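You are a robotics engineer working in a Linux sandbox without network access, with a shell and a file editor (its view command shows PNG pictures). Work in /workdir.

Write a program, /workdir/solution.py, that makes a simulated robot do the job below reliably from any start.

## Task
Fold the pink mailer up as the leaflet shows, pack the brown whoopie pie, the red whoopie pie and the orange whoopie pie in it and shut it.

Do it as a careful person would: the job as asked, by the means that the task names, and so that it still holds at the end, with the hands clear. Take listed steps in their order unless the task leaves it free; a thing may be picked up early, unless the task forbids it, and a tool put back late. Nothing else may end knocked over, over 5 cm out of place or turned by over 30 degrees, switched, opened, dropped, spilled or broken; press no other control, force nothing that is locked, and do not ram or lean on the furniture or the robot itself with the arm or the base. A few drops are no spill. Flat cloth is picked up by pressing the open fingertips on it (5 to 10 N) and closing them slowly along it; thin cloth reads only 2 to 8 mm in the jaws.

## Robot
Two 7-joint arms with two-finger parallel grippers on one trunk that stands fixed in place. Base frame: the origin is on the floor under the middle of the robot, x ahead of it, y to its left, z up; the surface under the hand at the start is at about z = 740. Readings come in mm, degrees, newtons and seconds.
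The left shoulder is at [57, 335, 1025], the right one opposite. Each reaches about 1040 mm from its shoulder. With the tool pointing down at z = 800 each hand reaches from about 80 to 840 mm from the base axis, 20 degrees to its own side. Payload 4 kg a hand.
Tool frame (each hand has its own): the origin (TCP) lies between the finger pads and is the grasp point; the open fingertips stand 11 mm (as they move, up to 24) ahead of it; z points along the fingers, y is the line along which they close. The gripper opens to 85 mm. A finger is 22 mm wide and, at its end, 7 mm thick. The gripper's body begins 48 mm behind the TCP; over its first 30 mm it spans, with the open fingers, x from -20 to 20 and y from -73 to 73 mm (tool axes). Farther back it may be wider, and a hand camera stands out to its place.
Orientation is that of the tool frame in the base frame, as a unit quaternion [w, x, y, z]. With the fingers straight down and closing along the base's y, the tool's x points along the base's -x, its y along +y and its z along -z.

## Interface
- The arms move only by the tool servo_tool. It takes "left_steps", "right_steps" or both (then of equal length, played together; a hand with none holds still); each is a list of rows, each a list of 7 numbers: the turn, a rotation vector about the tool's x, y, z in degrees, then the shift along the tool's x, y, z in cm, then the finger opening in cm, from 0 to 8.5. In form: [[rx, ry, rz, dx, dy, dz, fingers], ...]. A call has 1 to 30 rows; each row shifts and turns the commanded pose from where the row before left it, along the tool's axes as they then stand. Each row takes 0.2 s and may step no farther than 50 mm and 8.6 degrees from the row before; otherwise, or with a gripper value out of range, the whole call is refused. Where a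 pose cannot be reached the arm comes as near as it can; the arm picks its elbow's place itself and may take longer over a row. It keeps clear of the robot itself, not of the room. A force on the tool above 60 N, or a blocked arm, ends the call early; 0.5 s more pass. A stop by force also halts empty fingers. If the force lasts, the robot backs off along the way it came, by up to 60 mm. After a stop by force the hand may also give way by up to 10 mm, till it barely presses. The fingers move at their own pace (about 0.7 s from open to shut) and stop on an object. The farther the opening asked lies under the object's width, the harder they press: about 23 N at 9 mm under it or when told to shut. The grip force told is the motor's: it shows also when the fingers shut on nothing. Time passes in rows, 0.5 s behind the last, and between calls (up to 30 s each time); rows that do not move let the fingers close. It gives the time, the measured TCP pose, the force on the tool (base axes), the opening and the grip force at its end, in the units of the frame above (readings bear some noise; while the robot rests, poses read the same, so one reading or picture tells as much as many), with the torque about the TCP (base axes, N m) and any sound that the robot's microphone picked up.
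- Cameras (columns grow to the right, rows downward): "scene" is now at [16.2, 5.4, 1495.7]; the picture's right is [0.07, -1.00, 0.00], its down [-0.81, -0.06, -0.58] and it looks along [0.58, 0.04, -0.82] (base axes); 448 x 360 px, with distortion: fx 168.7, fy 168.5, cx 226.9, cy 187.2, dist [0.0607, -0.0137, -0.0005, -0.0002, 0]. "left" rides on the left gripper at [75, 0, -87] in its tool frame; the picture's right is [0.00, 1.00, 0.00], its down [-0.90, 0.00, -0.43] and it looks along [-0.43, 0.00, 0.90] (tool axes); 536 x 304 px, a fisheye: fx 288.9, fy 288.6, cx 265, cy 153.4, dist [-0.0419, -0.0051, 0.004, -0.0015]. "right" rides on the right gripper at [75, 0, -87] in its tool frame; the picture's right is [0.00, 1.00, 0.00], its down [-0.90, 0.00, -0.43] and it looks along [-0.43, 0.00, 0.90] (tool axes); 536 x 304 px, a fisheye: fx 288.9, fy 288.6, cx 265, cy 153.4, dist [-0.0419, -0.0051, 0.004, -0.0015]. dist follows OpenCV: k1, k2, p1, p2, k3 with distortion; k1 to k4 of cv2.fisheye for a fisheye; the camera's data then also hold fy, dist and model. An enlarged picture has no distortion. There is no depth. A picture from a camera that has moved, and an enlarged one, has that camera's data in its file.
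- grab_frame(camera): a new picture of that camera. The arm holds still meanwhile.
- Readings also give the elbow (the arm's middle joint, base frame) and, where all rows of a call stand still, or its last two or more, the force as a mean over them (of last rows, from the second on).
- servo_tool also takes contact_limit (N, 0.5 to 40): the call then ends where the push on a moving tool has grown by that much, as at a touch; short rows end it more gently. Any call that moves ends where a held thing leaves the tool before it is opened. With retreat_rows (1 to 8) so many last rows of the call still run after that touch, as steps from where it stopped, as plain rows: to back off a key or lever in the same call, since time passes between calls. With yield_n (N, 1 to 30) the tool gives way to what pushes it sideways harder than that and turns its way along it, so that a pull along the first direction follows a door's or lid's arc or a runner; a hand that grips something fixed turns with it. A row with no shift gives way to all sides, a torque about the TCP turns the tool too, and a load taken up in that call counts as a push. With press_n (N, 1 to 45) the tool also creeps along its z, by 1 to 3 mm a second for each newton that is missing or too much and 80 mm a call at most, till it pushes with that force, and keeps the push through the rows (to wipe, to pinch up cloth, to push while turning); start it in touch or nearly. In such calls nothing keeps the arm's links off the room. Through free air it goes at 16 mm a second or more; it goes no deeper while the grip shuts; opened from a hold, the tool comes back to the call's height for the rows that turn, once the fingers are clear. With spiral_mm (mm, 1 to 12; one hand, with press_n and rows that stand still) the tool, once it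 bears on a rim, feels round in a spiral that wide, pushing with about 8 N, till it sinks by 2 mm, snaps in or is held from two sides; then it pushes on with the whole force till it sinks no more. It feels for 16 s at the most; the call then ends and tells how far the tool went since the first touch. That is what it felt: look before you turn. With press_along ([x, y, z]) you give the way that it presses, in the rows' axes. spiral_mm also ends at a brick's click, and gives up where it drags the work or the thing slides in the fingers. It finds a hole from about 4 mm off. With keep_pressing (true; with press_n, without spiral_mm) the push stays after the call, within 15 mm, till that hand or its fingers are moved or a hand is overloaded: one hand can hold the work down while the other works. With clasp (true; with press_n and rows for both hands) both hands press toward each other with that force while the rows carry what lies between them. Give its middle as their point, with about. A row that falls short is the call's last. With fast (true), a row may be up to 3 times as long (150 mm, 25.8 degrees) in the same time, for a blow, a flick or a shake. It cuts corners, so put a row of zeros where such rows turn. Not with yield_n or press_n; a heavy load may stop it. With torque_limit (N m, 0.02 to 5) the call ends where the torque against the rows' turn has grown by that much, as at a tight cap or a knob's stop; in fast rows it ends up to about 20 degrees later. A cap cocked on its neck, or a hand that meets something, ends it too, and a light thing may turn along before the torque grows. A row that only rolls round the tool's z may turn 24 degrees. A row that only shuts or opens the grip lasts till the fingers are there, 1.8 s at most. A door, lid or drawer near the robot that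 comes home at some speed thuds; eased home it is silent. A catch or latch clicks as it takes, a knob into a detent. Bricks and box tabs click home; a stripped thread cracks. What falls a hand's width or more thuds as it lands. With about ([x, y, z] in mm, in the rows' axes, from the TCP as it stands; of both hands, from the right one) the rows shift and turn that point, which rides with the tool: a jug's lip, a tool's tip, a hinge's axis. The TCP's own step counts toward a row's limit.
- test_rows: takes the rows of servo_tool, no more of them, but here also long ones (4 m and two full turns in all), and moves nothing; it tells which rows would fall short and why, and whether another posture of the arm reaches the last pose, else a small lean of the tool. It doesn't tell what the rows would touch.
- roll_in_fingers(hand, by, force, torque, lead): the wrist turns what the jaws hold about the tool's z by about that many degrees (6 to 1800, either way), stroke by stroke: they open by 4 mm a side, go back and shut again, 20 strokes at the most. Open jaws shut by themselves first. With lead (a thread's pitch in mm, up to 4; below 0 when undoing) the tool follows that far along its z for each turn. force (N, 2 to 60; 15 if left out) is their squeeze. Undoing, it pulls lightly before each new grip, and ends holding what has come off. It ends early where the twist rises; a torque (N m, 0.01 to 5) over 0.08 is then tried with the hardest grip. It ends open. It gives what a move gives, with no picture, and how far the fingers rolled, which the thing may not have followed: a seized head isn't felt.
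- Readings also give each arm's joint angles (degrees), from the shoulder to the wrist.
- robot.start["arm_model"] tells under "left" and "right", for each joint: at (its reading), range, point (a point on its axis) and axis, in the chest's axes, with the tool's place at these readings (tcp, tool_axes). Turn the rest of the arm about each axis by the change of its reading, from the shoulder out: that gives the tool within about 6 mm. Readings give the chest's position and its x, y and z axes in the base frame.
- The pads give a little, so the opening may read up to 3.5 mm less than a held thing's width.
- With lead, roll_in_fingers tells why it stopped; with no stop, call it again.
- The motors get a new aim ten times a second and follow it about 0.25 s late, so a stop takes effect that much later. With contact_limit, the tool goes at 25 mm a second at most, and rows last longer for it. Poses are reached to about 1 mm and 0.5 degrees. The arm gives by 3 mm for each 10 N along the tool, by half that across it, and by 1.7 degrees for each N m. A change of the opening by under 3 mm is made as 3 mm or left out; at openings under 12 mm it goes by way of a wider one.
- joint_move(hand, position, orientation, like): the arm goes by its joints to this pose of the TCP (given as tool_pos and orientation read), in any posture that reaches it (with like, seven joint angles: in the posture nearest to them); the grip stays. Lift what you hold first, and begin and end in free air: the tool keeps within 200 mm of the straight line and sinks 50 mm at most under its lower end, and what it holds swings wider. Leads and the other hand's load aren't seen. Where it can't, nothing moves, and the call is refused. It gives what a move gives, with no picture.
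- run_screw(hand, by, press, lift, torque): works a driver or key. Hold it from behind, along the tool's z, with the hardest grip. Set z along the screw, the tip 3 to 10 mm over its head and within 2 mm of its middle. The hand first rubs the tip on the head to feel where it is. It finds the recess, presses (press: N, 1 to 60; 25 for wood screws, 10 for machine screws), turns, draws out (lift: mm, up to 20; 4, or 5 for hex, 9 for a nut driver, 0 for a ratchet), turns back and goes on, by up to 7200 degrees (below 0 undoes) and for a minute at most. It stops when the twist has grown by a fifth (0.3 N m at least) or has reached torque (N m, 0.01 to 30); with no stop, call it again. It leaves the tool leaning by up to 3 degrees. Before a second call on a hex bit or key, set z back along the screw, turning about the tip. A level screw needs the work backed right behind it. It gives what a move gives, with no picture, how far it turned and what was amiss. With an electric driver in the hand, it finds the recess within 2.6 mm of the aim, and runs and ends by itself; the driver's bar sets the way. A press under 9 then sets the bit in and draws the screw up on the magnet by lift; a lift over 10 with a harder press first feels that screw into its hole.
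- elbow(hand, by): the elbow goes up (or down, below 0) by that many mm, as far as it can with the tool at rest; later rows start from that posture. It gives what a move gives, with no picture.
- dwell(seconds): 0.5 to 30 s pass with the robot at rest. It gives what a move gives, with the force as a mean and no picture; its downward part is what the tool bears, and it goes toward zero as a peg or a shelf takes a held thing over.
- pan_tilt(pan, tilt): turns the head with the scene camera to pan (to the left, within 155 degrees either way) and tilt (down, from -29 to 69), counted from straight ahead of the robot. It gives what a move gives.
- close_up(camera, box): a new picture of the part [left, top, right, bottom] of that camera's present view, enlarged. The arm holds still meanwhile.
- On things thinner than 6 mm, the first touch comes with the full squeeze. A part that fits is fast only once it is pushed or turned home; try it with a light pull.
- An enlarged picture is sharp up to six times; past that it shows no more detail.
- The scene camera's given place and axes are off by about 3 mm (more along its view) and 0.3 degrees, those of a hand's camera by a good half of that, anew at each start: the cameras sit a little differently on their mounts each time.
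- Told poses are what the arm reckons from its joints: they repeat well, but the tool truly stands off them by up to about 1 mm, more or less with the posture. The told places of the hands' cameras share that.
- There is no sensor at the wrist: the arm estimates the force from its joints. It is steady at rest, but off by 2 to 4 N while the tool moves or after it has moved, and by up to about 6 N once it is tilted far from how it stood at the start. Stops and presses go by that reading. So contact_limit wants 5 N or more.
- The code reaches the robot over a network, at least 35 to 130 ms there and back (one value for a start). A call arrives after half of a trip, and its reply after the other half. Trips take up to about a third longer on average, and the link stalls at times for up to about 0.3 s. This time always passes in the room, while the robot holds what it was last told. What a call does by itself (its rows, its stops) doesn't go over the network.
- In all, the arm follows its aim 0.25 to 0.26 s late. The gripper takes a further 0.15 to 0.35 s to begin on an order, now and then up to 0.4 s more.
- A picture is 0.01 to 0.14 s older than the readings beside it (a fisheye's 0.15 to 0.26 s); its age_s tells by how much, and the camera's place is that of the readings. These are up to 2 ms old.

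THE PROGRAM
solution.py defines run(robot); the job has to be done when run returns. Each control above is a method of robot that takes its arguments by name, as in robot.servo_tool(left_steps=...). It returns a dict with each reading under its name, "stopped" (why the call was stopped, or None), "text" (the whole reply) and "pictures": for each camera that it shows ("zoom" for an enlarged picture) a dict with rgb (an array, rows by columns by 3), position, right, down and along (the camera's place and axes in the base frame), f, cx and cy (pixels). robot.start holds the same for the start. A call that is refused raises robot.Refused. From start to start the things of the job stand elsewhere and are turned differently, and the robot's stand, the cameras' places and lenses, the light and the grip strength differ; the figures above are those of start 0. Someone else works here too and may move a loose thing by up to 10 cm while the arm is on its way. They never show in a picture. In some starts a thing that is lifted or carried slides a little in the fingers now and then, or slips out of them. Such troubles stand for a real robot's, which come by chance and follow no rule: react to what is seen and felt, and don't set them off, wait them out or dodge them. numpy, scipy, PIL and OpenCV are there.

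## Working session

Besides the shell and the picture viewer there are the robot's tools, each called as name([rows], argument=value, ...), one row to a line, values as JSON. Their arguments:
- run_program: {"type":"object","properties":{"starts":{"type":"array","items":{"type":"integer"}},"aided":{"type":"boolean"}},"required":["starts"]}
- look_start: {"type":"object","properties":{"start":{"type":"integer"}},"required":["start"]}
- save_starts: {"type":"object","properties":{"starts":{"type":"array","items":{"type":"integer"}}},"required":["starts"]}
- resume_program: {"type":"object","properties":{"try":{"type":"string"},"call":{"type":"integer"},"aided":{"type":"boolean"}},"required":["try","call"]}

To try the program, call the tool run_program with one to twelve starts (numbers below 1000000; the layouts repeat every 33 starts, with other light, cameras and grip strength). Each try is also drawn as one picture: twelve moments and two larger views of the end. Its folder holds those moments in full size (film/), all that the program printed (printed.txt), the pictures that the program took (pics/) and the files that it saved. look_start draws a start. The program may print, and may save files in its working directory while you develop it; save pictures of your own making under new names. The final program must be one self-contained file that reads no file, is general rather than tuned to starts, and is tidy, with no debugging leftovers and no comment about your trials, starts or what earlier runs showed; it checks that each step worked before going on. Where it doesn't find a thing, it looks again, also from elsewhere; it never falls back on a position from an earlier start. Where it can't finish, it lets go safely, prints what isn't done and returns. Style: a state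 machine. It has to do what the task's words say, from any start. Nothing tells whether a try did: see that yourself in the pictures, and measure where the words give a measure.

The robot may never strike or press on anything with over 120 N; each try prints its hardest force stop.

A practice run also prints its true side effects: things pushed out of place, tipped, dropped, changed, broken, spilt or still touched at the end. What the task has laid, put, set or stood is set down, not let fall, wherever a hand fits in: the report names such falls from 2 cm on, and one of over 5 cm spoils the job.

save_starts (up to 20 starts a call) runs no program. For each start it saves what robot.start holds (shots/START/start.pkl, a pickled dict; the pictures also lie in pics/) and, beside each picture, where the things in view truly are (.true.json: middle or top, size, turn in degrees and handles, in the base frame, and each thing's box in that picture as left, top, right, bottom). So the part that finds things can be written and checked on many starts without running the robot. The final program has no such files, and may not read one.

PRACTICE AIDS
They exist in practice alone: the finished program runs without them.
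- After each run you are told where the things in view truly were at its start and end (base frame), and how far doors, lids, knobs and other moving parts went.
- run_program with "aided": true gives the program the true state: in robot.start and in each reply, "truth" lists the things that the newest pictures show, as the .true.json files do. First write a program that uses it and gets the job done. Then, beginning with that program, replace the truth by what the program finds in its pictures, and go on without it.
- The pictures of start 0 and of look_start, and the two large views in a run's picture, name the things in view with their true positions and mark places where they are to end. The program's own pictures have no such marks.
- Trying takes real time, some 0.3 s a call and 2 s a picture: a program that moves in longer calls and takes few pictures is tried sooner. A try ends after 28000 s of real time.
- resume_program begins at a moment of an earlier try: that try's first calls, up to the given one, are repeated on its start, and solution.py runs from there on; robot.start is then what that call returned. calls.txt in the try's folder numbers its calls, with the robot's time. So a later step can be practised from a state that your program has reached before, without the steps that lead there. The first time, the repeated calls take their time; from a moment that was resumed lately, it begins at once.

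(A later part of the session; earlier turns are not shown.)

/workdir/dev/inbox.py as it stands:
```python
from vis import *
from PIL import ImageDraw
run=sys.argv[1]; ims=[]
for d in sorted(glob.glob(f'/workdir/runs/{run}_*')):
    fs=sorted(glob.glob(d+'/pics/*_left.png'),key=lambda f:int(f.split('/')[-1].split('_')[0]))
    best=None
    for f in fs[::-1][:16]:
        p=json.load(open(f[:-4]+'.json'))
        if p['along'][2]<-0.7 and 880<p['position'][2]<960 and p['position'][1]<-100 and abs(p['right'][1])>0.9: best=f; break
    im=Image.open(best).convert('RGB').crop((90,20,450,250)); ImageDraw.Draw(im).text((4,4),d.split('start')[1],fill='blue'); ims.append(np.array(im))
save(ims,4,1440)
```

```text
truly, parts that move: pink mailer right back ear turns from 90 (shut) to 0 (open) degrees: -0 at the start, -72.8 to 147.1 on the way, 89.4 at the end; pink mailer right lid wing turns from 90 (shut) to 0 (open) degrees: -0 at the start, -0 to 155 on the way, 91.9 at the end; pink mailer back wall turns from 90 (shut) to 0 (open) degrees: -0 at the start, -0.4 to 159.3 on the way, 91 at the end; pink mailer right outer wall turns from 90 (shut) to 0 (open) degrees: 0 at the start, 0 to 90.4 on the way, 89.5 at the end; pink mailer lid turns from 90 (shut) to 0 (open) degrees: -0 at the start, -47.2 to 91.5 on the way, 91.5 at the end; pink mailer right wall top turns from 90 (shut) to 0 (open) degrees: -0 at the start, -0 to 99.2 on the way, 91.9 at the end; pink mailer right inner wall turns from 90 (shut) to 0 (open) degrees: -0 at the start, -0 to 100.5 on the way, 87.4 at the end; pink mailer tuck flap turns from 90 (shut) to 0 (open) degrees: 0 at the start, 0 to 115.4 on the way, 88 at the end
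The mailer is folded up, packed and shut.

start 229: the program ran to its end; ended at 845 s after 476 calls; force stops 0; side effects: none; picture: runs/107_start229/film.png
truly, at the start (base frame, mm): pink mailer middle [577.0, -107.0, 742.0], turned 109.0 degrees; brown whoopie pie middle [638.0, 242.0, 766.0], turned 178.0 degrees; pink mailer inside top [573.0, -108.0, 743.0], turned 109.0 degrees; red whoopie pie middle [556.0, 225.0, 766.0], turned -168.0 degrees; orange whoopie pie middle [473.0, 208.0, 766.0], turned -154.0 degrees; pink mailer lid middle [426.0, -159.0, 742.0], turned to -0.0 degrees (shut 90.0, open 0.0); pink mailer tuck flap middle [355.0, -184.0, 742.0], turned to 0.0 degrees (shut 90.0, open 0.0); pink mailer back wall middle [500.0, -133.0, 742.0], turned to -0.1 degrees (shut 90.0, open 0.0); pink mailer left lid wing middle [463.0, -266.0, 742.0], turned to 0.0 degrees (shut 90.0, open 0.0); pink mailer right lid wing middle [389.0, -52.0, 742.0], turned to -0.0 degrees (shut 90.0, open 0.0); serving board middle [556.0, 225.0, 745.0], turned -168.0 degrees; pink mailer left back ear middle [542.0, -248.0, 742.0], turned to 0.0 degrees (shut 90.0, open 0.0); pink mailer right back ear middle [462.0, -17.0, 742.0], turned to -0.0 degrees (shut 90.0, open 0.0); pink mailer left outer wall middle [620.0, -232.0, 742.0], turned to -0.0 degrees (shut 90.0, open 0.0); pink mailer right inner wall middle [512.0, 79.0, 742.0], turned to -0.0 degrees (shut 90.0, open 0.0); pink mailer right outer wall middle [533.0, 19.0, 742.0], turned to -0.0 degrees (shut 90.0, open 0.0)
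truly, at the end (base frame, mm): pink mailer middle [505.0, -177.0, 741.0], turned -94.0 degrees; pink mailer inside top [509.0, -177.0, 743.0], turned -94.0 degrees; pink mailer right wall top middle [498.0, -277.0, 799.0], turned to 93.9 degrees (shut 90.0, open 0.0); pink mailer right outer wall middle [497.0, -280.0, 771.0], turned to 89.5 degrees (shut 90.0, open 0.0); pink mailer right lid wing middle [499.0, -267.0, 776.0], turned to 93.1 degrees (shut 90.0, open 0.0); pink mailer right inner wall middle [498.0, -273.0, 771.0], turned to 85.3 degrees (shut 90.0, open 0.0); pink mailer lid middle [506.0, -177.0, 797.0], turned to 91.5 degrees (shut 90.0, open 0.0); pink mailer front wall middle [454.0, -173.0, 770.0], turned to 89.5 degrees (shut 90.0, open 0.0); pink mailer tuck flap middle [457.0, -173.0, 770.0], turned to 88.0 degrees (shut 90.0, open 0.0); serving board middle [556.0, 225.0, 745.0], turned -168.0 degrees; pink mailer back wall middle [556.0, -181.0, 771.0], turned to 90.9 degrees (shut 90.0, open 0.0); berry cream round middle [670.0, 378.0, 750.0], turned 90.0 degrees; vanilla cream round middle [671.0, 462.0, 750.0], turned 90.0 degrees; pink mailer left wall top middle [513.0, -77.0, 800.0], turned to 83.7 degrees (shut 90.0, open 0.0); pink mailer left lid wing middle [513.0, -86.0, 776.0], turned to 91.5 degrees (shut 90.0, open 0.0); pink mailer left front ear middle [484.0, -75.0, 769.0], turned to 89.4 degrees (shut 90.0, open 0.0)
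truly, parts that move: pink mailer lid turns from 90 (shut) to 0 (open) degrees: -0 at the start, -47.3 to 91.5 on the way, 91.5 at the end; pink mailer tuck flap turns from 90 (shut) to 0 (open) degrees: 0 at the start, 0 to 114.7 on the way, 88 at the end; pink mailer back wall turns from 90 (shut) to 0 (open) degrees: -0.1 at the start, -0.2 to 159.4 on the way, 90.9 at the end; pink mailer left lid wing turns from 90 (shut) to 0 (open) degrees: 0 at the start, 0 to 154.5 on the way, 91.5 at the end; pink mailer right lid wing turns from 90 (shut) to 0 (open) degrees: -0 at the start, -0 to 156.9 on the way, 93.1 at the end; pink mailer left back ear turns from 90 (shut) to 0 (open) degrees: 0 at the start, -73.3 to 148.1 on the way, 89.4 at the end; pink mailer right back ear turns from 90 (shut) to 0 (open) degrees: -0 at the start, -73.3 to 147 on the way, 89.5 at the end; pink mailer left outer wall turns from 90 (shut) to 0 (open) degrees: -0 at the start, -0 to 90.4 on the way, 89.5 at the end
The mailer is folded up, packed and shut.

start 230: the program ran to its end; ended at 856 s after 488 calls; force stops 0; side effects: none; picture: runs/107_start230/film.png
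truly, at the start (base frame, mm): pink mailer middle [422.0, -79.0, 742.0], turned -88.0 degrees; brown whoopie pie middle [748.0, 186.0, 767.0], turned -156.0 degrees; pink mailer inside top [426.0, -79.0, 743.0], turned -88.0 degrees; red whoopie pie middle [682.0, 135.0, 768.0], turned -142.0 degrees; orange whoopie pie middle [615.0, 84.0, 769.0], turned -128.0 degrees; pink mailer left inner wall middle [417.0, 117.0, 742.0], turned to -0.0 degrees (shut 90.0, open 0.0); pink mailer right back ear middle [505.0, -199.0, 742.0], turned to -0.0 degrees (shut 90.0, open 0.0); pink mailer right outer wall middle [426.0, -212.0, 742.0], turned to 0.0 degrees (shut 90.0, open 0.0); pink mailer left wall top middle [418.0, 86.0, 742.0], turned to -0.0 degrees (shut 90.0, open 0.0); pink mailer right wall top middle [427.0, -244.0, 742.0], turned to 0.0 degrees (shut 90.0, open 0.0); pink mailer right lid wing middle [585.0, -188.0, 742.0], turned to 0.0 degrees (shut 90.0, open 0.0); pink mailer right inner wall middle [427.0, -275.0, 742.0], turned to 0.0 degrees (shut 90.0, open 0.0); pink mailer left back ear middle [498.0, 45.0, 742.0], turned to 0.0 degrees (shut 90.0, open 0.0); pink mailer left outer wall middle [419.0, 53.0, 742.0], turned to -0.0 degrees (shut 90.0, open 0.0); pink mailer back wall middle [503.0, -77.0, 742.0], turned to -0.0 degrees (shut 90.0, open 0.0); serving board middle [682.0, 135.0, 747.0], turned -142.0 degrees
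truly, at the end (base frame, mm): pink mailer middle [504.0, -201.0, 741.0], turned -96.0 degrees; pink mailer inside top [508.0, -202.0, 743.0], turned -96.0 degrees; pink mailer right wall top middle [494.0, -301.0, 800.0], turned to 90.1 degrees (shut 90.0, open 0.0); pink mailer right outer wall middle [494.0, -304.0, 771.0], turned to 89.5 degrees (shut 90.0, open 0.0); pink mailer right lid wing middle [496.0, -293.0, 777.0], turned to 89.7 degrees (shut 90.0, open 0.0); pink mailer right inner wall middle [494.0, -297.0, 771.0], turned to 89.2 degrees (shut 90.0, open 0.0); pink mailer lid middle [505.0, -201.0, 798.0], turned to 90.4 degrees (shut 90.0, open 0.0); pink mailer tuck flap middle [455.0, -197.0, 772.0], turned to 89.2 degrees (shut 90.0, open 0.0); pink mailer front wall middle [452.0, -196.0, 770.0], turned to 89.5 degrees (shut 90.0, open 0.0); pink mailer back wall middle [555.0, -206.0, 771.0], turned to 90.9 degrees (shut 90.0, open 0.0); berry cream round middle [670.0, 378.0, 750.0], turned 90.0 degrees; pink mailer left wall top middle [514.0, -102.0, 800.0], turned to 83.7 degrees (shut 90.0, open 0.0); vanilla cream round middle [671.0, 462.0, 750.0], turned 90.0 degrees; pink mailer left lid wing middle [514.0, -111.0, 777.0], turned to 93.4 degrees (shut 90.0, open 0.0); pink mailer left front ear middle [485.0, -99.0, 769.0], turned to 89.4 degrees (shut 90.0, open 0.0); pink mailer left inner wall middle [513.0, -105.0, 772.0], turned to 95.6 degrees (shut 90.0, open 0.0)
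truly, parts that move: pink mailer left inner wall turns from 90 (shut) to 0 (open) degrees: -0 at the start, -0 to 109.8 on the way, 95.6 at the end; pink mailer right back ear turns from 90 (shut) to 0 (open) degrees: -0 at the start, -72.4 to 145.7 on the way, 89.4 at the end; pink mailer right outer wall turns from 90 (shut) to 0 (open) degrees: 0 at the start, 0 to 90.4 on the way, 89.5 at the end; pink mailer left wall top turns from 90 (shut) to 0 (open) degrees: -0 at the start, -0 to 98.5 on the way, 83.7 at the end; pink mailer right wall top turns from 90 (shut) to 0 (open) degrees: 0 at the start, 0 to 99.4 on the way, 90.1 at the end; pink mailer right lid wing turns from 90 (shut) to 0 (open) degrees: 0 at the start, 0 to 155.4 on the way, 89.7 at the end; pink mailer right inner wall turns from 90 (shut) to 0 (open) degrees: 0 at the start, 0 to 108.9 on the way, 89.2 at the end; pink mailer left back ear turns from 90 (shut) to 0 (open) degrees: 0 at the start, -72.4 to 146.7 on the way, 89.4 at the end
The mailer is folded up, packed and shut.
```

```bash
cd /workdir
python3 dev/inbox.py 107
```

```text
(no output)
```

View /workdir/view/a.png

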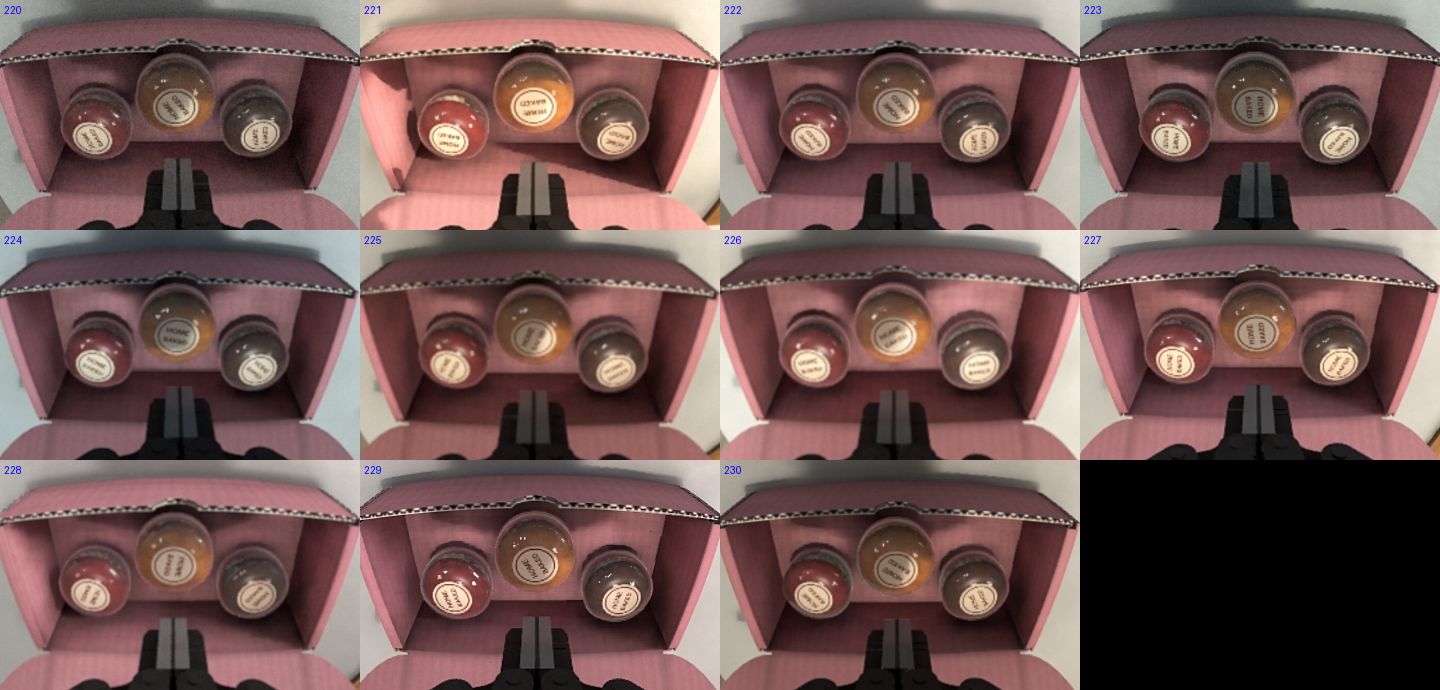

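```bash
cd /workdir && cmp solution.py dev/solution_106.py && echo same && wc -l solution.py && ls | head -50
```

```text
same
2019 solution.py
__pycache__
dev
pics
runs
shots
solution.py
src
start0
view
```

run_program(starts=[206,207,208,209,210,211,212,213,214,215])

```text
start 206: the program ran to its end; ended at 805 s after 460 calls; force stops 0; side effects: none; picture: runs/108_start206/film.png
truly, at the start (base frame, mm): pink mailer middle [595.0, -217.0, 741.0], turned -58.0 degrees; brown whoopie pie middle [543.0, 159.0, 766.0], turned -11.0 degrees; pink mailer inside top [598.0, -215.0, 743.0], turned -58.0 degrees; red whoopie pie middle [627.0, 164.0, 766.0], turned 3.0 degrees; orange whoopie pie middle [710.0, 169.0, 766.0], turned 17.0 degrees; pink mailer front wall middle [527.0, -260.0, 741.0], turned to 0.0 degrees (shut 90.0, open 0.0); pink mailer left front ear middle [463.0, -156.0, 741.0], turned to -0.0 degrees (shut 90.0, open 0.0); pink mailer left outer wall middle [524.0, -105.0, 741.0], turned to -0.0 degrees (shut 90.0, open 0.0); pink mailer right front ear middle [593.0, -363.0, 741.0], turned to -0.0 degrees (shut 90.0, open 0.0); pink mailer left wall top middle [507.0, -78.0, 741.0], turned to -0.0 degrees (shut 90.0, open 0.0); pink mailer back wall middle [663.0, -174.0, 741.0], turned to -0.0 degrees (shut 90.0, open 0.0); pink mailer right outer wall middle [665.0, -330.0, 741.0], turned to -0.0 degrees (shut 90.0, open 0.0); pink mailer left inner wall middle [490.0, -51.0, 741.0], turned to -0.0 degrees (shut 90.0, open 0.0); pink mailer left back ear middle [597.0, -72.0, 741.0], turned to 0.0 degrees (shut 90.0, open 0.0); serving board middle [627.0, 164.0, 745.0], turned 3.0 degrees; pink mailer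 right wall top middle [683.0, -357.0, 741.0], turned to -0.0 degrees (shut 90.0, open 0.0)
truly, at the end (base frame, mm): pink mailer middle [504.0, -175.0, 741.0], turned -96.0 degrees; pink mailer inside top [508.0, -176.0, 743.0], turned -96.0 degrees; pink mailer right wall top middle [494.0, -275.0, 799.0], turned to 94.3 degrees (shut 90.0, open 0.0); pink mailer right front ear middle [465.0, -272.0, 769.0], turned to 89.4 degrees (shut 90.0, open 0.0); pink mailer right outer wall middle [494.0, -278.0, 771.0], turned to 89.5 degrees (shut 90.0, open 0.0); pink mailer right lid wing middle [496.0, -266.0, 777.0], turned to 93.9 degrees (shut 90.0, open 0.0); pink mailer right inner wall middle [494.0, -271.0, 771.0], turned to 85.0 degrees (shut 90.0, open 0.0); pink mailer lid middle [505.0, -175.0, 798.0], turned to 91.1 degrees (shut 90.0, open 0.0); pink mailer front wall middle [453.0, -170.0, 770.0], turned to 89.5 degrees (shut 90.0, open 0.0); pink mailer tuck flap middle [456.0, -170.0, 770.0], turned to 88.4 degrees (shut 90.0, open 0.0); pink mailer back wall middle [555.0, -181.0, 771.0], turned to 90.9 degrees (shut 90.0, open 0.0); pink mailer left wall top middle [514.0, -76.0, 800.0], turned to 84.7 degrees (shut 90.0, open 0.0); pink mailer left lid wing middle [514.0, -85.0, 777.0], turned to 94.0 degrees (shut 90.0, open 0.0)
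truly, parts that move: pink mailer front wall turns from 90 (shut) to 0 (open) degrees: 0 at the start, -2.3 to 157.6 on the way, 89.5 at the end; pink mailer left front ear turns from 90 (shut) to 0 (open) degrees: -0 at the start, -67.5 to 146.1 on the way, 89.4 at the end; pink mailer left outer wall turns from 90 (shut) to 0 (open) degrees: -0 at the start, -0 to 90.4 on the way, 89.5 at the end; pink mailer right front ear turns from 90 (shut) to 0 (open) degrees: -0 at the start, -67.5 to 148.2 on the way, 89.4 at the end; pink mailer left wall top turns from 90 (shut) to 0 (open) degrees: -0 at the start, -0 to 98.9 on the way, 84.7 at the end; pink mailer back wall turns from 90 (shut) to 0 (open) degrees: -0 at the start, -0.3 to 159.2 on the way, 90.9 at the end; pink mailer right outer wall turns from 90 (shut) to 0 (open) degrees: -0 at the start, -0 to 90.4 on the way, 89.5 at the end; pink mailer left inner wall turns from 90 (shut) to 0 (open) degrees: -0 at the start, -0 to 109.3 on the way, 94.5 at the end
The mailer is folded up, packed and shut.

start 207: the program ran to its end; ended at 813 s after 450 calls; force stops 0; side effects: none; picture: runs/108_start207/film.png
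truly, at the start (base frame, mm): pink mailer middle [566.0, -262.0, 742.0], turned -91.0 degrees; brown whoopie pie middle [705.0, 147.0, 766.0], turned 134.0 degrees; pink mailer inside top [570.0, -262.0, 743.0], turned -91.0 degrees; red whoopie pie middle [634.0, 192.0, 766.0], turned 148.0 degrees; orange whoopie pie middle [563.0, 237.0, 766.0], turned 162.0 degrees; pink mailer front wall middle [485.0, -260.0, 742.0], turned to -0.0 degrees (shut 90.0, open 0.0); serving board middle [634.0, 192.0, 745.0], turned 148.0 degrees; pink mailer left front ear middle [489.0, -138.0, 742.0], turned to -0.0 degrees (shut 90.0, open 0.0); pink mailer right front ear middle [484.0, -383.0, 742.0], turned to -0.0 degrees (shut 90.0, open 0.0); pink mailer left outer wall middle [568.0, -129.0, 742.0], turned to -0.0 degrees (shut 90.0, open 0.0); pink mailer right outer wall middle [563.0, -394.0, 742.0], turned to -0.0 degrees (shut 90.0, open 0.0); pink mailer back wall middle [646.0, -263.0, 742.0], turned to -0.0 degrees (shut 90.0, open 0.0); pink mailer left wall top middle [569.0, -97.0, 742.0], turned to -0.0 degrees (shut 90.0, open 0.0); pink mailer right wall top middle [563.0, -427.0, 742.0], turned to -0.0 degrees (shut 90.0, open 0.0); pink mailer left back ear middle [647.0, -141.0, 742.0], turned to 0.0 degrees (shut 90.0, open 0.0); pink mailer right back ear middle [642.0, -386.0, 742.0], turned to -0.0 degrees (shut 90.0, open 0.0)
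truly, at the end (base frame, mm): pink mailer middle [502.0, -173.0, 741.0], turned -92.0 degrees; pink mailer inside top [506.0, -173.0, 743.0], turned -92.0 degrees; pink mailer right wall top middle [498.0, -273.0, 799.0], turned to 90.6 degrees (shut 90.0, open 0.0); pink mailer right outer wall middle [498.0, -276.0, 771.0], turned to 89.5 degrees (shut 90.0, open 0.0); pink mailer right lid wing middle [500.0, -264.0, 777.0], turned to 91.7 degrees (shut 90.0, open 0.0); pink mailer right inner wall middle [498.0, -269.0, 771.0], turned to 88.7 degrees (shut 90.0, open 0.0); pink mailer lid middle [503.0, -173.0, 798.0], turned to 91.1 degrees (shut 90.0, open 0.0); pink mailer front wall middle [451.0, -171.0, 770.0], turned to 89.6 degrees (shut 90.0, open 0.0); pink mailer tuck flap middle [454.0, -171.0, 771.0], turned to 88.5 degrees (shut 90.0, open 0.0); pink mailer back wall middle [554.0, -175.0, 771.0], turned to 90.8 degrees (shut 90.0, open 0.0); pink mailer left wall top middle [507.0, -73.0, 800.0], turned to 82.9 degrees (shut 90.0, open 0.0); pink mailer left lid wing middle [508.0, -82.0, 777.0], turned to 91.9 degrees (shut 90.0, open 0.0); pink mailer left front ear middle [478.0, -72.0, 769.0], turned to 89.4 degrees (shut 90.0, open 0.0)
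truly, parts that move: pink mailer front wall turns from 90 (shut) to 0 (open) degrees: -0 at the start, -2.4 to 156.7 on the way, 89.6 at the end; pink mailer left front ear turns from 90 (shut) to 0 (open) degrees: -0 at the start, -64.5 to 147.3 on the way, 89.4 at the end; pink mailer right front ear turns from 90 (shut) to 0 (open) degrees: -0 at the start, -64.5 to 148.8 on the way, 89.4 at the end; pink mailer left outer wall turns from 90 (shut) to 0 (open) degrees: -0 at the start, -0 to 90.4 on the way, 89.6 at the end; pink mailer right outer wall turns from 90 (shut) to 0 (open) degrees: -0 at the start, -0 to 90.4 on the way, 89.5 at the end; pink mailer back wall turns from 90 (shut) to 0 (open) degrees: -0 at the start, -0.2 to 158.9 on the way, 90.8 at the end; pink mailer left wall top turns from 90 (shut) to 0 (open) degrees: -0 at the start, -0 to 98.5 on the way, 82.9 at the end; pink mailer right wall top turns from 90 (shut) to 0 (open) degrees: -0 at the start, -0 to 99.4 on the way, 90.6 at the end
The mailer is folded up, packed and shut.

start 208: the program ran to its end; ended at 846 s after 480 calls; force stops 0; side effects: none; picture: runs/108_start208/film.png
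truly, at the start (base frame, mm): pink mailer middle [545.0, -296.0, 742.0], turned 141.0 degrees; brown whoopie pie middle [482.0, 45.0, 766.0], turned 5.0 degrees; pink mailer inside top [543.0, -300.0, 743.0], turned 141.0 degrees; red whoopie pie middle [561.0, 72.0, 766.0], turned 19.0 degrees; orange whoopie pie middle [641.0, 100.0, 766.0], turned 33.0 degrees; pink mailer back wall middle [495.0, -360.0, 742.0], turned to -0.0 degrees (shut 90.0, open 0.0); pink mailer lid middle [446.0, -421.0, 742.0], turned to -0.0 degrees (shut 90.0, open 0.0); pink mailer left back ear middle [592.0, -435.0, 742.0], turned to 0.0 degrees (shut 90.0, open 0.0); pink mailer left lid wing middle [534.0, -492.0, 742.0], turned to -0.0 degrees (shut 90.0, open 0.0); pink mailer tuck flap middle [399.0, -480.0, 741.0], turned to 0.0 degrees (shut 90.0, open 0.0); pink mailer right lid wing middle [357.0, -351.0, 742.0], turned to -0.0 degrees (shut 90.0, open 0.0); pink mailer right back ear middle [400.0, -282.0, 742.0], turned to -0.0 degrees (shut 90.0, open 0.0); pink mailer left outer wall middle [649.0, -379.0, 742.0], turned to 0.0 degrees (shut 90.0, open 0.0); serving board middle [561.0, 72.0, 745.0], turned 19.0 degrees; pink mailer right outer wall middle [442.0, -214.0, 742.0], turned to -0.0 degrees (shut 90.0, open 0.0); pink mailer left wall top middle [674.0, -399.0, 742.0], turned to -0.0 degrees (shut 90.0, open 0.0)
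truly, at the end (base frame, mm): pink mailer middle [511.0, -243.0, 741.0], turned -95.0 degrees; pink mailer inside top [515.0, -243.0, 743.0], turned -95.0 degrees; pink mailer right wall top middle [502.0, -343.0, 800.0], turned to 89.4 degrees (shut 90.0, open 0.0); pink mailer right lid wing middle [504.0, -334.0, 776.0], turned to 92.4 degrees (shut 90.0, open 0.0); pink mailer right outer wall middle [502.0, -346.0, 771.0], turned to 89.5 degrees (shut 90.0, open 0.0); pink mailer right inner wall middle [502.0, -339.0, 771.0], turned to 89.9 degrees (shut 90.0, open 0.0); pink mailer lid middle [511.0, -243.0, 798.0], turned to 91.3 degrees (shut 90.0, open 0.0); pink mailer front wall middle [459.0, -238.0, 770.0], turned to 89.6 degrees (shut 90.0, open 0.0); pink mailer tuck flap middle [462.0, -239.0, 770.0], turned to 88.2 degrees (shut 90.0, open 0.0); pink mailer back wall middle [561.0, -247.0, 771.0], turned to 90.9 degrees (shut 90.0, open 0.0); pink mailer left wall top middle [519.0, -143.0, 800.0], turned to 87.5 degrees (shut 90.0, open 0.0); pink mailer left lid wing middle [520.0, -153.0, 777.0], turned to 93.7 degrees (shut 90.0, open 0.0); pink mailer left front ear middle [490.0, -141.0, 769.0], turned to 89.4 degrees (shut 90.0, open 0.0); pink mailer left inner wall middle [519.0, -147.0, 772.0], turned to 91.8 degrees (shut 90.0, open 0.0); pink mailer left outer wall middle [520.0, -140.0, 771.0], turned to 89.5 degrees (shut 90.0, open 0.0); vanilla cream round middle [672.0, 412.0, 750.0], turned 90.0 degrees
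truly, parts that move: pink mailer back wall turns from 90 (shut) to 0 (open) degrees: -0 at the start, -0.3 to 158.6 on the way, 90.9 at the end; pink mailer lid turns from 90 (shut) to 0 (open) degrees: -0 at the start, -47.8 to 91.3 on the way, 91.3 at the end; pink mailer left back ear turns from 90 (shut) to 0 (open) degrees: 0 at the start, -70.4 to 144.6 on the way, 89.4 at the end; pink mailer left lid wing turns from 90 (shut) to 0 (open) degrees: -0 at the start, -0 to 157.8 on the way, 93.7 at the end; pink mailer tuck flap turns from 90 (shut) to 0 (open) degrees: 0 at the start, 0 to 115.1 on the way, 88.2 at the end; pink mailer right lid wing turns from 90 (shut) to 0 (open) degrees: -0 at the start, -0 to 155.9 on the way, 92.4 at the end; pink mailer right back ear turns from 90 (shut) to 0 (open) degrees: -0 at the start, -70.4 to 147.1 on the way, 89.4 at the end; pink mailer left outer wall turns from 90 (shut) to 0 (open) degrees: 0 at the start, 0 to 90.4 on the way, 89.5 at the end
The mailer is folded up, packed and shut.

start 209: the program ran to its end; ended at 830 s after 483 calls; force stops 0; side effects: none; picture: runs/108_start209/film.png
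truly, at the start (base frame, mm): pink mailer middle [519.0, -106.0, 742.0], turned -113.0 degrees; brown whoopie pie middle [571.0, 154.0, 769.0], turned 18.0 degrees; pink mailer inside top [522.0, -108.0, 743.0], turned -113.0 degrees; red whoopie pie middle [642.0, 198.0, 768.0], turned 32.0 degrees; orange whoopie pie middle [713.0, 243.0, 767.0], turned 46.0 degrees; pink mailer right front ear middle [398.0, -188.0, 741.0], turned to -0.0 degrees (shut 90.0, open 0.0); pink mailer right outer wall middle [467.0, -228.0, 742.0], turned to -0.0 degrees (shut 90.0, open 0.0); pink mailer right wall top middle [454.0, -258.0, 742.0], turned to -0.0 degrees (shut 90.0, open 0.0); pink mailer front wall middle [445.0, -75.0, 741.0], turned to 0.0 degrees (shut 90.0, open 0.0); pink mailer right inner wall middle [442.0, -287.0, 742.0], turned to -0.0 degrees (shut 90.0, open 0.0); serving board middle [642.0, 198.0, 747.0], turned 32.0 degrees; pink mailer right back ear middle [544.0, -250.0, 742.0], turned to -0.0 degrees (shut 90.0, open 0.0); pink mailer back wall middle [593.0, -138.0, 742.0], turned to -0.1 degrees (shut 90.0, open 0.0); berry cream round middle [671.0, 428.0, 750.0], turned 90.0 degrees; pink mailer left inner wall middle [595.0, 75.0, 742.0], turned to -0.0 degrees (shut 90.0, open 0.0); pink mailer left front ear middle [493.0, 37.0, 741.0], turned to 0.0 degrees (shut 90.0, open 0.0)
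truly, at the end (base frame, mm): pink mailer middle [506.0, -173.0, 741.0], turned -97.0 degrees; pink mailer inside top [510.0, -173.0, 743.0], turned -97.0 degrees; pink mailer right wall top middle [494.0, -272.0, 799.0], turned to 92.1 degrees (shut 90.0, open 0.0); pink mailer right front ear middle [465.0, -269.0, 769.0], turned to 89.4 degrees (shut 90.0, open 0.0); pink mailer right outer wall middle [493.0, -276.0, 771.0], turned to 89.5 degrees (shut 90.0, open 0.0); pink mailer right lid wing middle [496.0, -263.0, 777.0], turned to 92.7 degrees (shut 90.0, open 0.0); pink mailer right inner wall middle [494.0, -268.0, 771.0], turned to 87.2 degrees (shut 90.0, open 0.0); pink mailer lid middle [507.0, -173.0, 798.0], turned to 90.9 degrees (shut 90.0, open 0.0); pink mailer front wall middle [455.0, -166.0, 770.0], turned to 89.7 degrees (shut 90.0, open 0.0); pink mailer tuck flap middle [458.0, -167.0, 771.0], turned to 88.7 degrees (shut 90.0, open 0.0); pink mailer back wall middle [557.0, -179.0, 771.0], turned to 90.8 degrees (shut 90.0, open 0.0); berry cream round middle [671.0, 428.0, 750.0], turned 90.0 degrees; vanilla cream round middle [672.0, 512.0, 750.0], turned 90.0 degrees; pink mailer left wall top middle [518.0, -73.0, 800.0], turned to 86.2 degrees (shut 90.0, open 0.0)
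truly, parts that move: pink mailer right front ear turns from 90 (shut) to 0 (open) degrees: -0 at the start, -67.3 to 148 on the way, 89.4 at the end; pink mailer right outer wall turns from 90 (shut) to 0 (open) degrees: -0 at the start, -0 to 90.4 on the way, 89.5 at the end; pink mailer right wall top turns from 90 (shut) to 0 (open) degrees: -0 at the start, -0 to 99.4 on the way, 92.1 at the end; pink mailer front wall turns from 90 (shut) to 0 (open) degrees: 0 at the start, -2.4 to 157.6 on the way, 89.7 at the end; pink mailer right inner wall turns from 90 (shut) to 0 (open) degrees: -0 at the start, -0 to 99.5 on the way, 87.2 at the end; pink mailer right back ear turns from 90 (shut) to 0 (open) degrees: -0 at the start, -72.3 to 146.2 on the way, 89.4 at the end; pink mailer back wall turns from 90 (shut) to 0 (open) degrees: -0.1 at the start, -0.2 to 159.2 on the way, 90.8 at the end; pink mailer left inner wall turns from 90 (shut) to 0 (open) degrees: -0 at the start, -0 to 109.5 on the way, 93.1 at the end
The mailer is folded up, packed and shut.

start 210: the program ran to its end; ended at 810 s after 463 calls; force stops 0; side effects: none; picture: runs/108_start210/film.png
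truly, at the start (base frame, mm): pink mailer middle [478.0, -150.0, 742.0], turned -124.0 degrees; brown whoopie pie middle [553.0, 142.0, 766.0], turned 12.0 degrees; pink mailer inside top [482.0, -153.0, 743.0], turned -124.0 degrees; red whoopie pie middle [628.0, 178.0, 766.0], turned 26.0 degrees; orange whoopie pie middle [704.0, 215.0, 766.0], turned 40.0 degrees; pink mailer back wall middle [545.0, -195.0, 742.0], turned to -0.0 degrees (shut 90.0, open 0.0); pink mailer lid middle [611.0, -239.0, 742.0], turned to -0.0 degrees (shut 90.0, open 0.0); pink mailer right back ear middle [476.0, -296.0, 742.0], turned to -0.0 degrees (shut 90.0, open 0.0); pink mailer front wall middle [412.0, -106.0, 742.0], turned to -0.0 degrees (shut 90.0, open 0.0); pink mailer left back ear middle [612.0, -93.0, 742.0], turned to 0.0 degrees (shut 90.0, open 0.0); pink mailer right outer wall middle [404.0, -260.0, 742.0], turned to -0.0 degrees (shut 90.0, open 0.0); pink mailer left outer wall middle [552.0, -40.0, 742.0], turned to 0.0 degrees (shut 90.0, open 0.0); pink mailer right lid wing middle [548.0, -333.0, 742.0], turned to -0.0 degrees (shut 90.0, open 0.0); pink mailer left lid wing middle [674.0, -146.0, 742.0], turned to -0.0 degrees (shut 90.0, open 0.0); pink mailer right wall top middle [386.0, -287.0, 742.0], turned to -0.0 degrees (shut 90.0, open 0.0); pink mailer right front ear middle [344.0, -208.0, 742.0], turned to -0.0 degrees (shut 90.0, open 0.0)
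truly, at the end (base frame, mm): pink mailer middle [503.0, -179.0, 741.0], turned -97.0 degrees; pink mailer inside top [507.0, -179.0, 743.0], turned -97.0 degrees; pink mailer right wall top middle [490.0, -278.0, 799.0], turned to 90.6 degrees (shut 90.0, open 0.0); pink mailer right outer wall middle [489.0, -281.0, 771.0], turned to 89.5 degrees (shut 90.0, open 0.0); pink mailer right lid wing middle [492.0, -268.0, 776.0], turned to 94.3 degrees (shut 90.0, open 0.0); pink mailer right inner wall middle [490.0, -274.0, 771.0], turned to 88.7 degrees (shut 90.0, open 0.0); pink mailer lid middle [503.0, -179.0, 797.0], turned to 91.5 degrees (shut 90.0, open 0.0); pink mailer front wall middle [451.0, -172.0, 770.0], turned to 89.5 degrees (shut 90.0, open 0.0); pink mailer tuck flap middle [454.0, -172.0, 770.0], turned to 88.0 degrees (shut 90.0, open 0.0); pink mailer back wall middle [553.0, -185.0, 771.0], turned to 90.9 degrees (shut 90.0, open 0.0); berry cream round middle [670.0, 428.0, 750.0], turned 90.0 degrees; vanilla cream round middle [671.0, 512.0, 750.0], turned 90.0 degrees; pink mailer left wall top middle [516.0, -79.0, 800.0], turned to 81.8 degrees (shut 90.0, open 0.0); pink mailer left lid wing middle [516.0, -88.0, 776.0], turned to 92.6 degrees (shut 90.0, open 0.0); pink mailer left front ear middle [487.0, -75.0, 769.0], turned to 89.4 degrees (shut 90.0, open 0.0)
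truly, parts that move: pink mailer back wall turns from 90 (shut) to 0 (open) degrees: -0 at the start, -0.4 to 159.3 on the way, 90.9 at the end; pink mailer lid turns from 90 (shut) to 0 (open) degrees: -0 at the start, -47.8 to 91.5 on the way, 91.5 at the end; pink mailer right back ear turns from 90 (shut) to 0 (open) degrees: -0 at the start, -72.7 to 146.5 on the way, 89.4 at the end; pink mailer front wall turns from 90 (shut) to 0 (open) degrees: -0 at the start, -2.5 to 157.8 on the way, 89.5 at the end; pink mailer left back ear turns from 90 (shut) to 0 (open) degrees: 0 at the start, -72.7 to 146.5 on the way, 89.5 at the end; pink mailer right outer wall turns from 90 (shut) to 0 (open) degrees: -0 at the start, -0 to 90.4 on the way, 89.5 at the end; pink mailer left outer wall turns from 90 (shut) to 0 (open) degrees: 0 at the start, 0 to 90.4 on the way, 89.6 at the end; pink mailer right lid wing turns from 90 (shut) to 0 (open) degrees: -0 at the start, -0 to 158.6 on the way, 94.3 at the end
The mailer is folded up, packed and shut.

start 211: the program ran to its end; ended at 799 s after 444 calls; force stops 0; side effects: none; picture: runs/108_start211/film.png
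truly, at the start (base frame, mm): pink mailer middle [645.0, -242.0, 741.0], turned -81.0 degrees; brown whoopie pie middle [899.0, 136.0, 766.0], turned 149.0 degrees; pink mailer inside top [649.0, -241.0, 743.0], turned -81.0 degrees; red whoopie pie middle [819.0, 160.0, 766.0], turned 163.0 degrees; orange whoopie pie middle [739.0, 185.0, 766.0], turned 177.0 degrees; pink mailer front wall middle [566.0, -255.0, 741.0], turned to 0.0 degrees (shut 90.0, open 0.0); pink mailer right front ear middle [587.0, -375.0, 741.0], turned to -0.0 degrees (shut 90.0, open 0.0); pink mailer left front ear middle [547.0, -134.0, 741.0], turned to -0.0 degrees (shut 90.0, open 0.0); pink mailer right outer wall middle [667.0, -372.0, 741.0], turned to -0.0 degrees (shut 90.0, open 0.0); pink mailer left outer wall middle [624.0, -111.0, 741.0], turned to -0.0 degrees (shut 90.0, open 0.0); pink mailer right wall top middle [672.0, -404.0, 741.0], turned to -0.0 degrees (shut 90.0, open 0.0); pink mailer left wall top middle [618.0, -79.0, 741.0], turned to -0.0 degrees (shut 90.0, open 0.0); pink mailer back wall middle [725.0, -228.0, 741.0], turned to -0.0 degrees (shut 90.0, open 0.0); pink mailer right inner wall middle [678.0, -435.0, 741.0], turned to -0.0 degrees (shut 90.0, open 0.0); pink mailer left inner wall middle [613.0, -48.0, 741.0], turned to -0.0 degrees (shut 90.0, open 0.0); pink mailer right back ear middle [743.0, -349.0, 741.0], turned to 0.0 degrees (shut 90.0, open 0.0)
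truly, at the end (base frame, mm): pink mailer middle [538.0, -173.0, 741.0], turned -93.0 degrees; pink mailer inside top [542.0, -173.0, 743.0], turned -93.0 degrees; pink mailer right wall top middle [532.0, -273.0, 799.0], turned to 92.4 degrees (shut 90.0, open 0.0); pink mailer right outer wall middle [532.0, -276.0, 771.0], turned to 89.5 degrees (shut 90.0, open 0.0); pink mailer right lid wing middle [534.0, -263.0, 776.0], turned to 93.2 degrees (shut 90.0, open 0.0); pink mailer right inner wall middle [533.0, -269.0, 771.0], turned to 86.9 degrees (shut 90.0, open 0.0); pink mailer front wall middle [486.0, -170.0, 770.0], turned to 89.4 degrees (shut 90.0, open 0.0); pink mailer tuck flap middle [489.0, -170.0, 769.0], turned to 88.0 degrees (shut 90.0, open 0.0); pink mailer lid middle [539.0, -173.0, 797.0], turned to 91.5 degrees (shut 90.0, open 0.0); pink mailer back wall middle [589.0, -175.0, 771.0], turned to 91.0 degrees (shut 90.0, open 0.0)
truly, parts that move: pink mailer front wall turns from 90 (shut) to 0 (open) degrees: 0 at the start, -2.6 to 156.7 on the way, 89.4 at the end; pink mailer right front ear turns from 90 (shut) to 0 (open) degrees: -0 at the start, -64.6 to 148.5 on the way, 89.4 at the end; pink mailer left front ear turns from 90 (shut) to 0 (open) degrees: -0 at the start, -64.6 to 147.8 on the way, 89.4 at the end; pink mailer right outer wall turns from 90 (shut) to 0 (open) degrees: -0 at the start, -0 to 90.4 on the way, 89.5 at the end; pink mailer left outer wall turns from 90 (shut) to 0 (open) degrees: -0 at the start, -0 to 90.4 on the way, 89.5 at the end; pink mailer right wall top turns from 90 (shut) to 0 (open) degrees: -0 at the start, -0 to 99.1 on the way, 92.4 at the end; pink mailer left wall top turns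 from 90 (shut) to 0 (open) degrees: -0 at the start, -0 to 97.9 on the way, 88.2 at the end; pink mailer back wall turns from 90 (shut) to 0 (open) degrees: -0 at the start, -0.3 to 159.6 on the way, 91 at the end
The mailer is folded up, packed and shut.

start 212: the program ran to its end; ended at 790 s after 461 calls; force stops 0; side effects: none; picture: runs/108_start212/film.png
truly, at the start (base frame, mm): pink mailer middle [502.0, -129.0, 741.0], turned -60.0 degrees; brown whoopie pie middle [595.0, 154.0, 766.0], turned -23.0 degrees; pink mailer inside top [505.0, -127.0, 743.0], turned -60.0 degrees; red whoopie pie middle [678.0, 140.0, 766.0], turned -9.0 degrees; orange whoopie pie middle [761.0, 127.0, 766.0], turned 5.0 degrees; pink mailer back wall middle [572.0, -89.0, 741.0], turned to -0.0 degrees (shut 90.0, open 0.0); pink mailer front wall middle [432.0, -170.0, 741.0], turned to 0.0 degrees (shut 90.0, open 0.0); pink mailer right outer wall middle [568.0, -244.0, 741.0], turned to -0.0 degrees (shut 90.0, open 0.0); pink mailer right back ear middle [631.0, -196.0, 741.0], turned to 0.0 degrees (shut 90.0, open 0.0); pink mailer right front ear middle [494.0, -275.0, 741.0], turned to -0.0 degrees (shut 90.0, open 0.0); pink mailer right wall top middle [584.0, -272.0, 741.0], turned to -0.0 degrees (shut 90.0, open 0.0); pink mailer lid middle [640.0, -50.0, 741.0], turned to -0.0 degrees (shut 90.0, open 0.0); pink mailer right inner wall middle [600.0, -300.0, 741.0], turned to -0.0 degrees (shut 90.0, open 0.0); pink mailer left outer wall middle [436.0, -15.0, 741.0], turned to -0.0 degrees (shut 90.0, open 0.0); pink mailer left back ear middle [509.0, 16.0, 741.0], turned to 0.0 degrees (shut 90.0, open 0.0); pink mailer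 left front ear middle [372.0, -63.0, 741.0], turned to -0.0 degrees (shut 90.0, open 0.0)
truly, at the end (base frame, mm): pink mailer middle [504.0, -175.0, 741.0], turned -93.0 degrees; pink mailer inside top [508.0, -175.0, 743.0], turned -93.0 degrees; pink mailer right wall top middle [499.0, -275.0, 799.0], turned to 94.2 degrees (shut 90.0, open 0.0); pink mailer right outer wall middle [499.0, -278.0, 771.0], turned to 89.5 degrees (shut 90.0, open 0.0); pink mailer right lid wing middle [501.0, -266.0, 776.0], turned to 92.0 degrees (shut 90.0, open 0.0); pink mailer right inner wall middle [500.0, -271.0, 771.0], turned to 85.1 degrees (shut 90.0, open 0.0); pink mailer lid middle [505.0, -175.0, 798.0], turned to 91.4 degrees (shut 90.0, open 0.0); pink mailer front wall middle [453.0, -172.0, 770.0], turned to 89.5 degrees (shut 90.0, open 0.0); pink mailer tuck flap middle [456.0, -172.0, 770.0], turned to 88.2 degrees (shut 90.0, open 0.0); pink mailer back wall middle [555.0, -177.0, 771.0], turned to 90.9 degrees (shut 90.0, open 0.0); berry cream round middle [670.0, 428.0, 750.0], turned 90.0 degrees; vanilla cream round middle [671.0, 512.0, 750.0], turned 90.0 degrees; pink mailer left wall top middle [509.0, -75.0, 800.0], turned to 86.1 degrees (shut 90.0, open 0.0); pink mailer left lid wing middle [510.0, -84.0, 776.0], turned to 91.8 degrees (shut 90.0, open 0.0); pink mailer left front ear middle [480.0, -73.0, 769.0], turned to 89.4 degrees (shut 90.0, open 0.0)
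truly, parts that move: pink mailer back wall turns from 90 (shut) to 0 (open) degrees: -0 at the start, -0.4 to 158.8 on the way, 90.9 at the end; pink mailer front wall turns from 90 (shut) to 0 (open) degrees: 0 at the start, -2.5 to 157.9 on the way, 89.5 at the end; pink mailer right outer wall turns from 90 (shut) to 0 (open) degrees: -0 at the start, -0 to 90.4 on the way, 89.5 at the end; pink mailer right back ear turns from 90 (shut) to 0 (open) degrees: 0 at the start, -71.2 to 147.8 on the way, 89.5 at the end; pink mailer right front ear turns from 90 (shut) to 0 (open) degrees: -0 at the start, -68.3 to 150 on the way, 89.4 at the end; pink mailer right wall top turns from 90 (shut) to 0 (open) degrees: -0 at the start, -0 to 99.4 on the way, 94.2 at the end; pink mailer lid turns from 90 (shut) to 0 (open) degrees: -0 at the start, -47.2 to 91.4 on the way, 91.4 at the end; pink mailer right inner wall turns from 90 (shut) to 0 (open) degrees: -0 at the start, -0 to 109.5 on the way, 85.1 at the end
The mailer is folded up, packed and shut.

start 213: the program ran to its end; ended at 841 s after 491 calls; force stops 0; side effects: none; picture: runs/108_start213/film.png
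truly, at the start (base frame, mm): pink mailer middle [647.0, -191.0, 742.0], turned 163.0 degrees; brown whoopie pie middle [713.0, 123.0, 766.0], turned 123.0 degrees; pink mailer inside top [646.0, -195.0, 743.0], turned 163.0 degrees; red whoopie pie middle [651.0, 181.0, 766.0], turned 137.0 degrees; orange whoopie pie middle [590.0, 238.0, 766.0], turned 151.0 degrees; pink mailer right back ear middle [508.0, -232.0, 742.0], turned to -0.0 degrees (shut 90.0, open 0.0); pink mailer right outer wall middle [520.0, -153.0, 742.0], turned to -0.1 degrees (shut 90.0, open 0.0); pink mailer right wall top middle [489.0, -144.0, 742.0], turned to -0.0 degrees (shut 90.0, open 0.0); pink mailer right lid wing middle [493.0, -312.0, 742.0], turned to -0.0 degrees (shut 90.0, open 0.0); pink mailer right inner wall middle [459.0, -135.0, 742.0], turned to 0.0 degrees (shut 90.0, open 0.0); pink mailer back wall middle [624.0, -268.0, 742.0], turned to -0.1 degrees (shut 90.0, open 0.0); pink mailer right front ear middle [553.0, -80.0, 742.0], turned to -0.0 degrees (shut 90.0, open 0.0); pink mailer lid middle [602.0, -344.0, 742.0], turned to -0.0 degrees (shut 90.0, open 0.0); serving board middle [651.0, 181.0, 745.0], turned 137.0 degrees; pink mailer front wall middle [670.0, -114.0, 742.0], turned to -0.0 degrees (shut 90.0, open 0.0); pink mailer tuck flap middle [581.0, -416.0, 741.0], turned to 0.0 degrees (shut 90.0, open 0.0)
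truly, at the end (base frame, mm): pink mailer middle [509.0, -175.0, 741.0], turned -93.0 degrees; pink mailer inside top [513.0, -175.0, 743.0], turned -93.0 degrees; pink mailer right wall top middle [504.0, -275.0, 799.0], turned to 92.0 degrees (shut 90.0, open 0.0); pink mailer right outer wall middle [504.0, -278.0, 771.0], turned to 89.5 degrees (shut 90.0, open 0.0); pink mailer right lid wing middle [505.0, -266.0, 777.0], turned to 92.2 degrees (shut 90.0, open 0.0); pink mailer right inner wall middle [504.0, -271.0, 771.0], turned to 87.2 degrees (shut 90.0, open 0.0); pink mailer lid middle [510.0, -175.0, 798.0], turned to 90.9 degrees (shut 90.0, open 0.0); pink mailer front wall middle [458.0, -172.0, 770.0], turned to 89.6 degrees (shut 90.0, open 0.0); pink mailer tuck flap middle [461.0, -172.0, 771.0], turned to 88.7 degrees (shut 90.0, open 0.0); pink mailer back wall middle [560.0, -178.0, 771.0], turned to 90.8 degrees (shut 90.0, open 0.0); berry cream round middle [670.0, 428.0, 750.0], turned 90.0 degrees; vanilla cream round middle [671.0, 512.0, 750.0], turned 90.0 degrees; pink mailer left wall top middle [515.0, -75.0, 800.0], turned to 85.8 degrees (shut 90.0, open 0.0); pink mailer left lid wing middle [515.0, -84.0, 777.0], turned to 92.9 degrees (shut 90.0, open 0.0)
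truly, parts that move: pink mailer right back ear turns from 90 (shut) to 0 (open) degrees: -0 at the start, -72.8 to 147.6 on the way, 89.4 at the end; pink mailer right outer wall turns from 90 (shut) to 0 (open) degrees: -0.1 at the start, -0.1 to 90.4 on the way, 89.5 at the end; pink mailer right wall top turns from 90 (shut) to 0 (open) degrees: -0 at the start, -0 to 99.2 on the way, 92 at the end; pink mailer right lid wing turns from 90 (shut) to 0 (open) degrees: -0 at the start, -0 to 155.3 on the way, 92.2 at the end; pink mailer right inner wall turns from 90 (shut) to 0 (open) degrees: 0 at the start, 0 to 109.5 on the way, 87.2 at the end; pink mailer back wall turns from 90 (shut) to 0 (open) degrees: -0.1 at the start, -0.1 to 159.3 on the way, 90.8 at the end; pink mailer right front ear turns from 90 (shut) to 0 (open) degrees: -0 at the start, -66.3 to 145.5 on the way, 89.4 at the end; pink mailer lid turns from 90 (shut) to 0 (open) degrees: -0 at the start, -45.7 to 90.9 on the way, 90.9 at the end
The mailer is folded up, packed and shut.

start 214: the program ran to its end; ended at 835 s after 476 calls; force stops 0; side effects: none; picture: runs/108_start214/film.png
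truly, at the start (base frame, mm): pink mailer middle [519.0, -119.0, 742.0], turned 57.0 degrees; brown whoopie pie middle [525.0, 230.0, 766.0], turned 3.0 degrees; pink mailer inside top [515.0, -117.0, 743.0], turned 57.0 degrees; red whoopie pie middle [605.0, 255.0, 766.0], turned 17.0 degrees; orange whoopie pie middle [686.0, 280.0, 766.0], turned 31.0 degrees; serving board middle [605.0, 255.0, 745.0], turned 17.0 degrees; pink mailer right lid wing middle [445.0, 63.0, 742.0], turned to -0.0 degrees (shut 90.0, open 0.0); pink mailer right back ear middle [518.0, 27.0, 742.0], turned to -0.0 degrees (shut 90.0, open 0.0); pink mailer back wall middle [450.0, -75.0, 742.0], turned to -0.1 degrees (shut 90.0, open 0.0); pink mailer right inner wall middle [624.0, 47.0, 742.0], turned to -0.0 degrees (shut 90.0, open 0.0); pink mailer lid middle [384.0, -33.0, 742.0], turned to -0.0 degrees (shut 90.0, open 0.0); pink mailer right wall top middle [607.0, 20.0, 742.0], turned to -0.0 degrees (shut 90.0, open 0.0); pink mailer left back ear middle [386.0, -179.0, 742.0], turned to 0.0 degrees (shut 90.0, open 0.0); berry cream round middle [671.0, 428.0, 750.0], turned 90.0 degrees; pink mailer left lid wing middle [323.0, -128.0, 742.0], turned to -0.0 degrees (shut 90.0, open 0.0); pink mailer left outer wall middle [447.0, -230.0, 742.0], turned to 0.0 degrees (shut 90.0, open 0.0)
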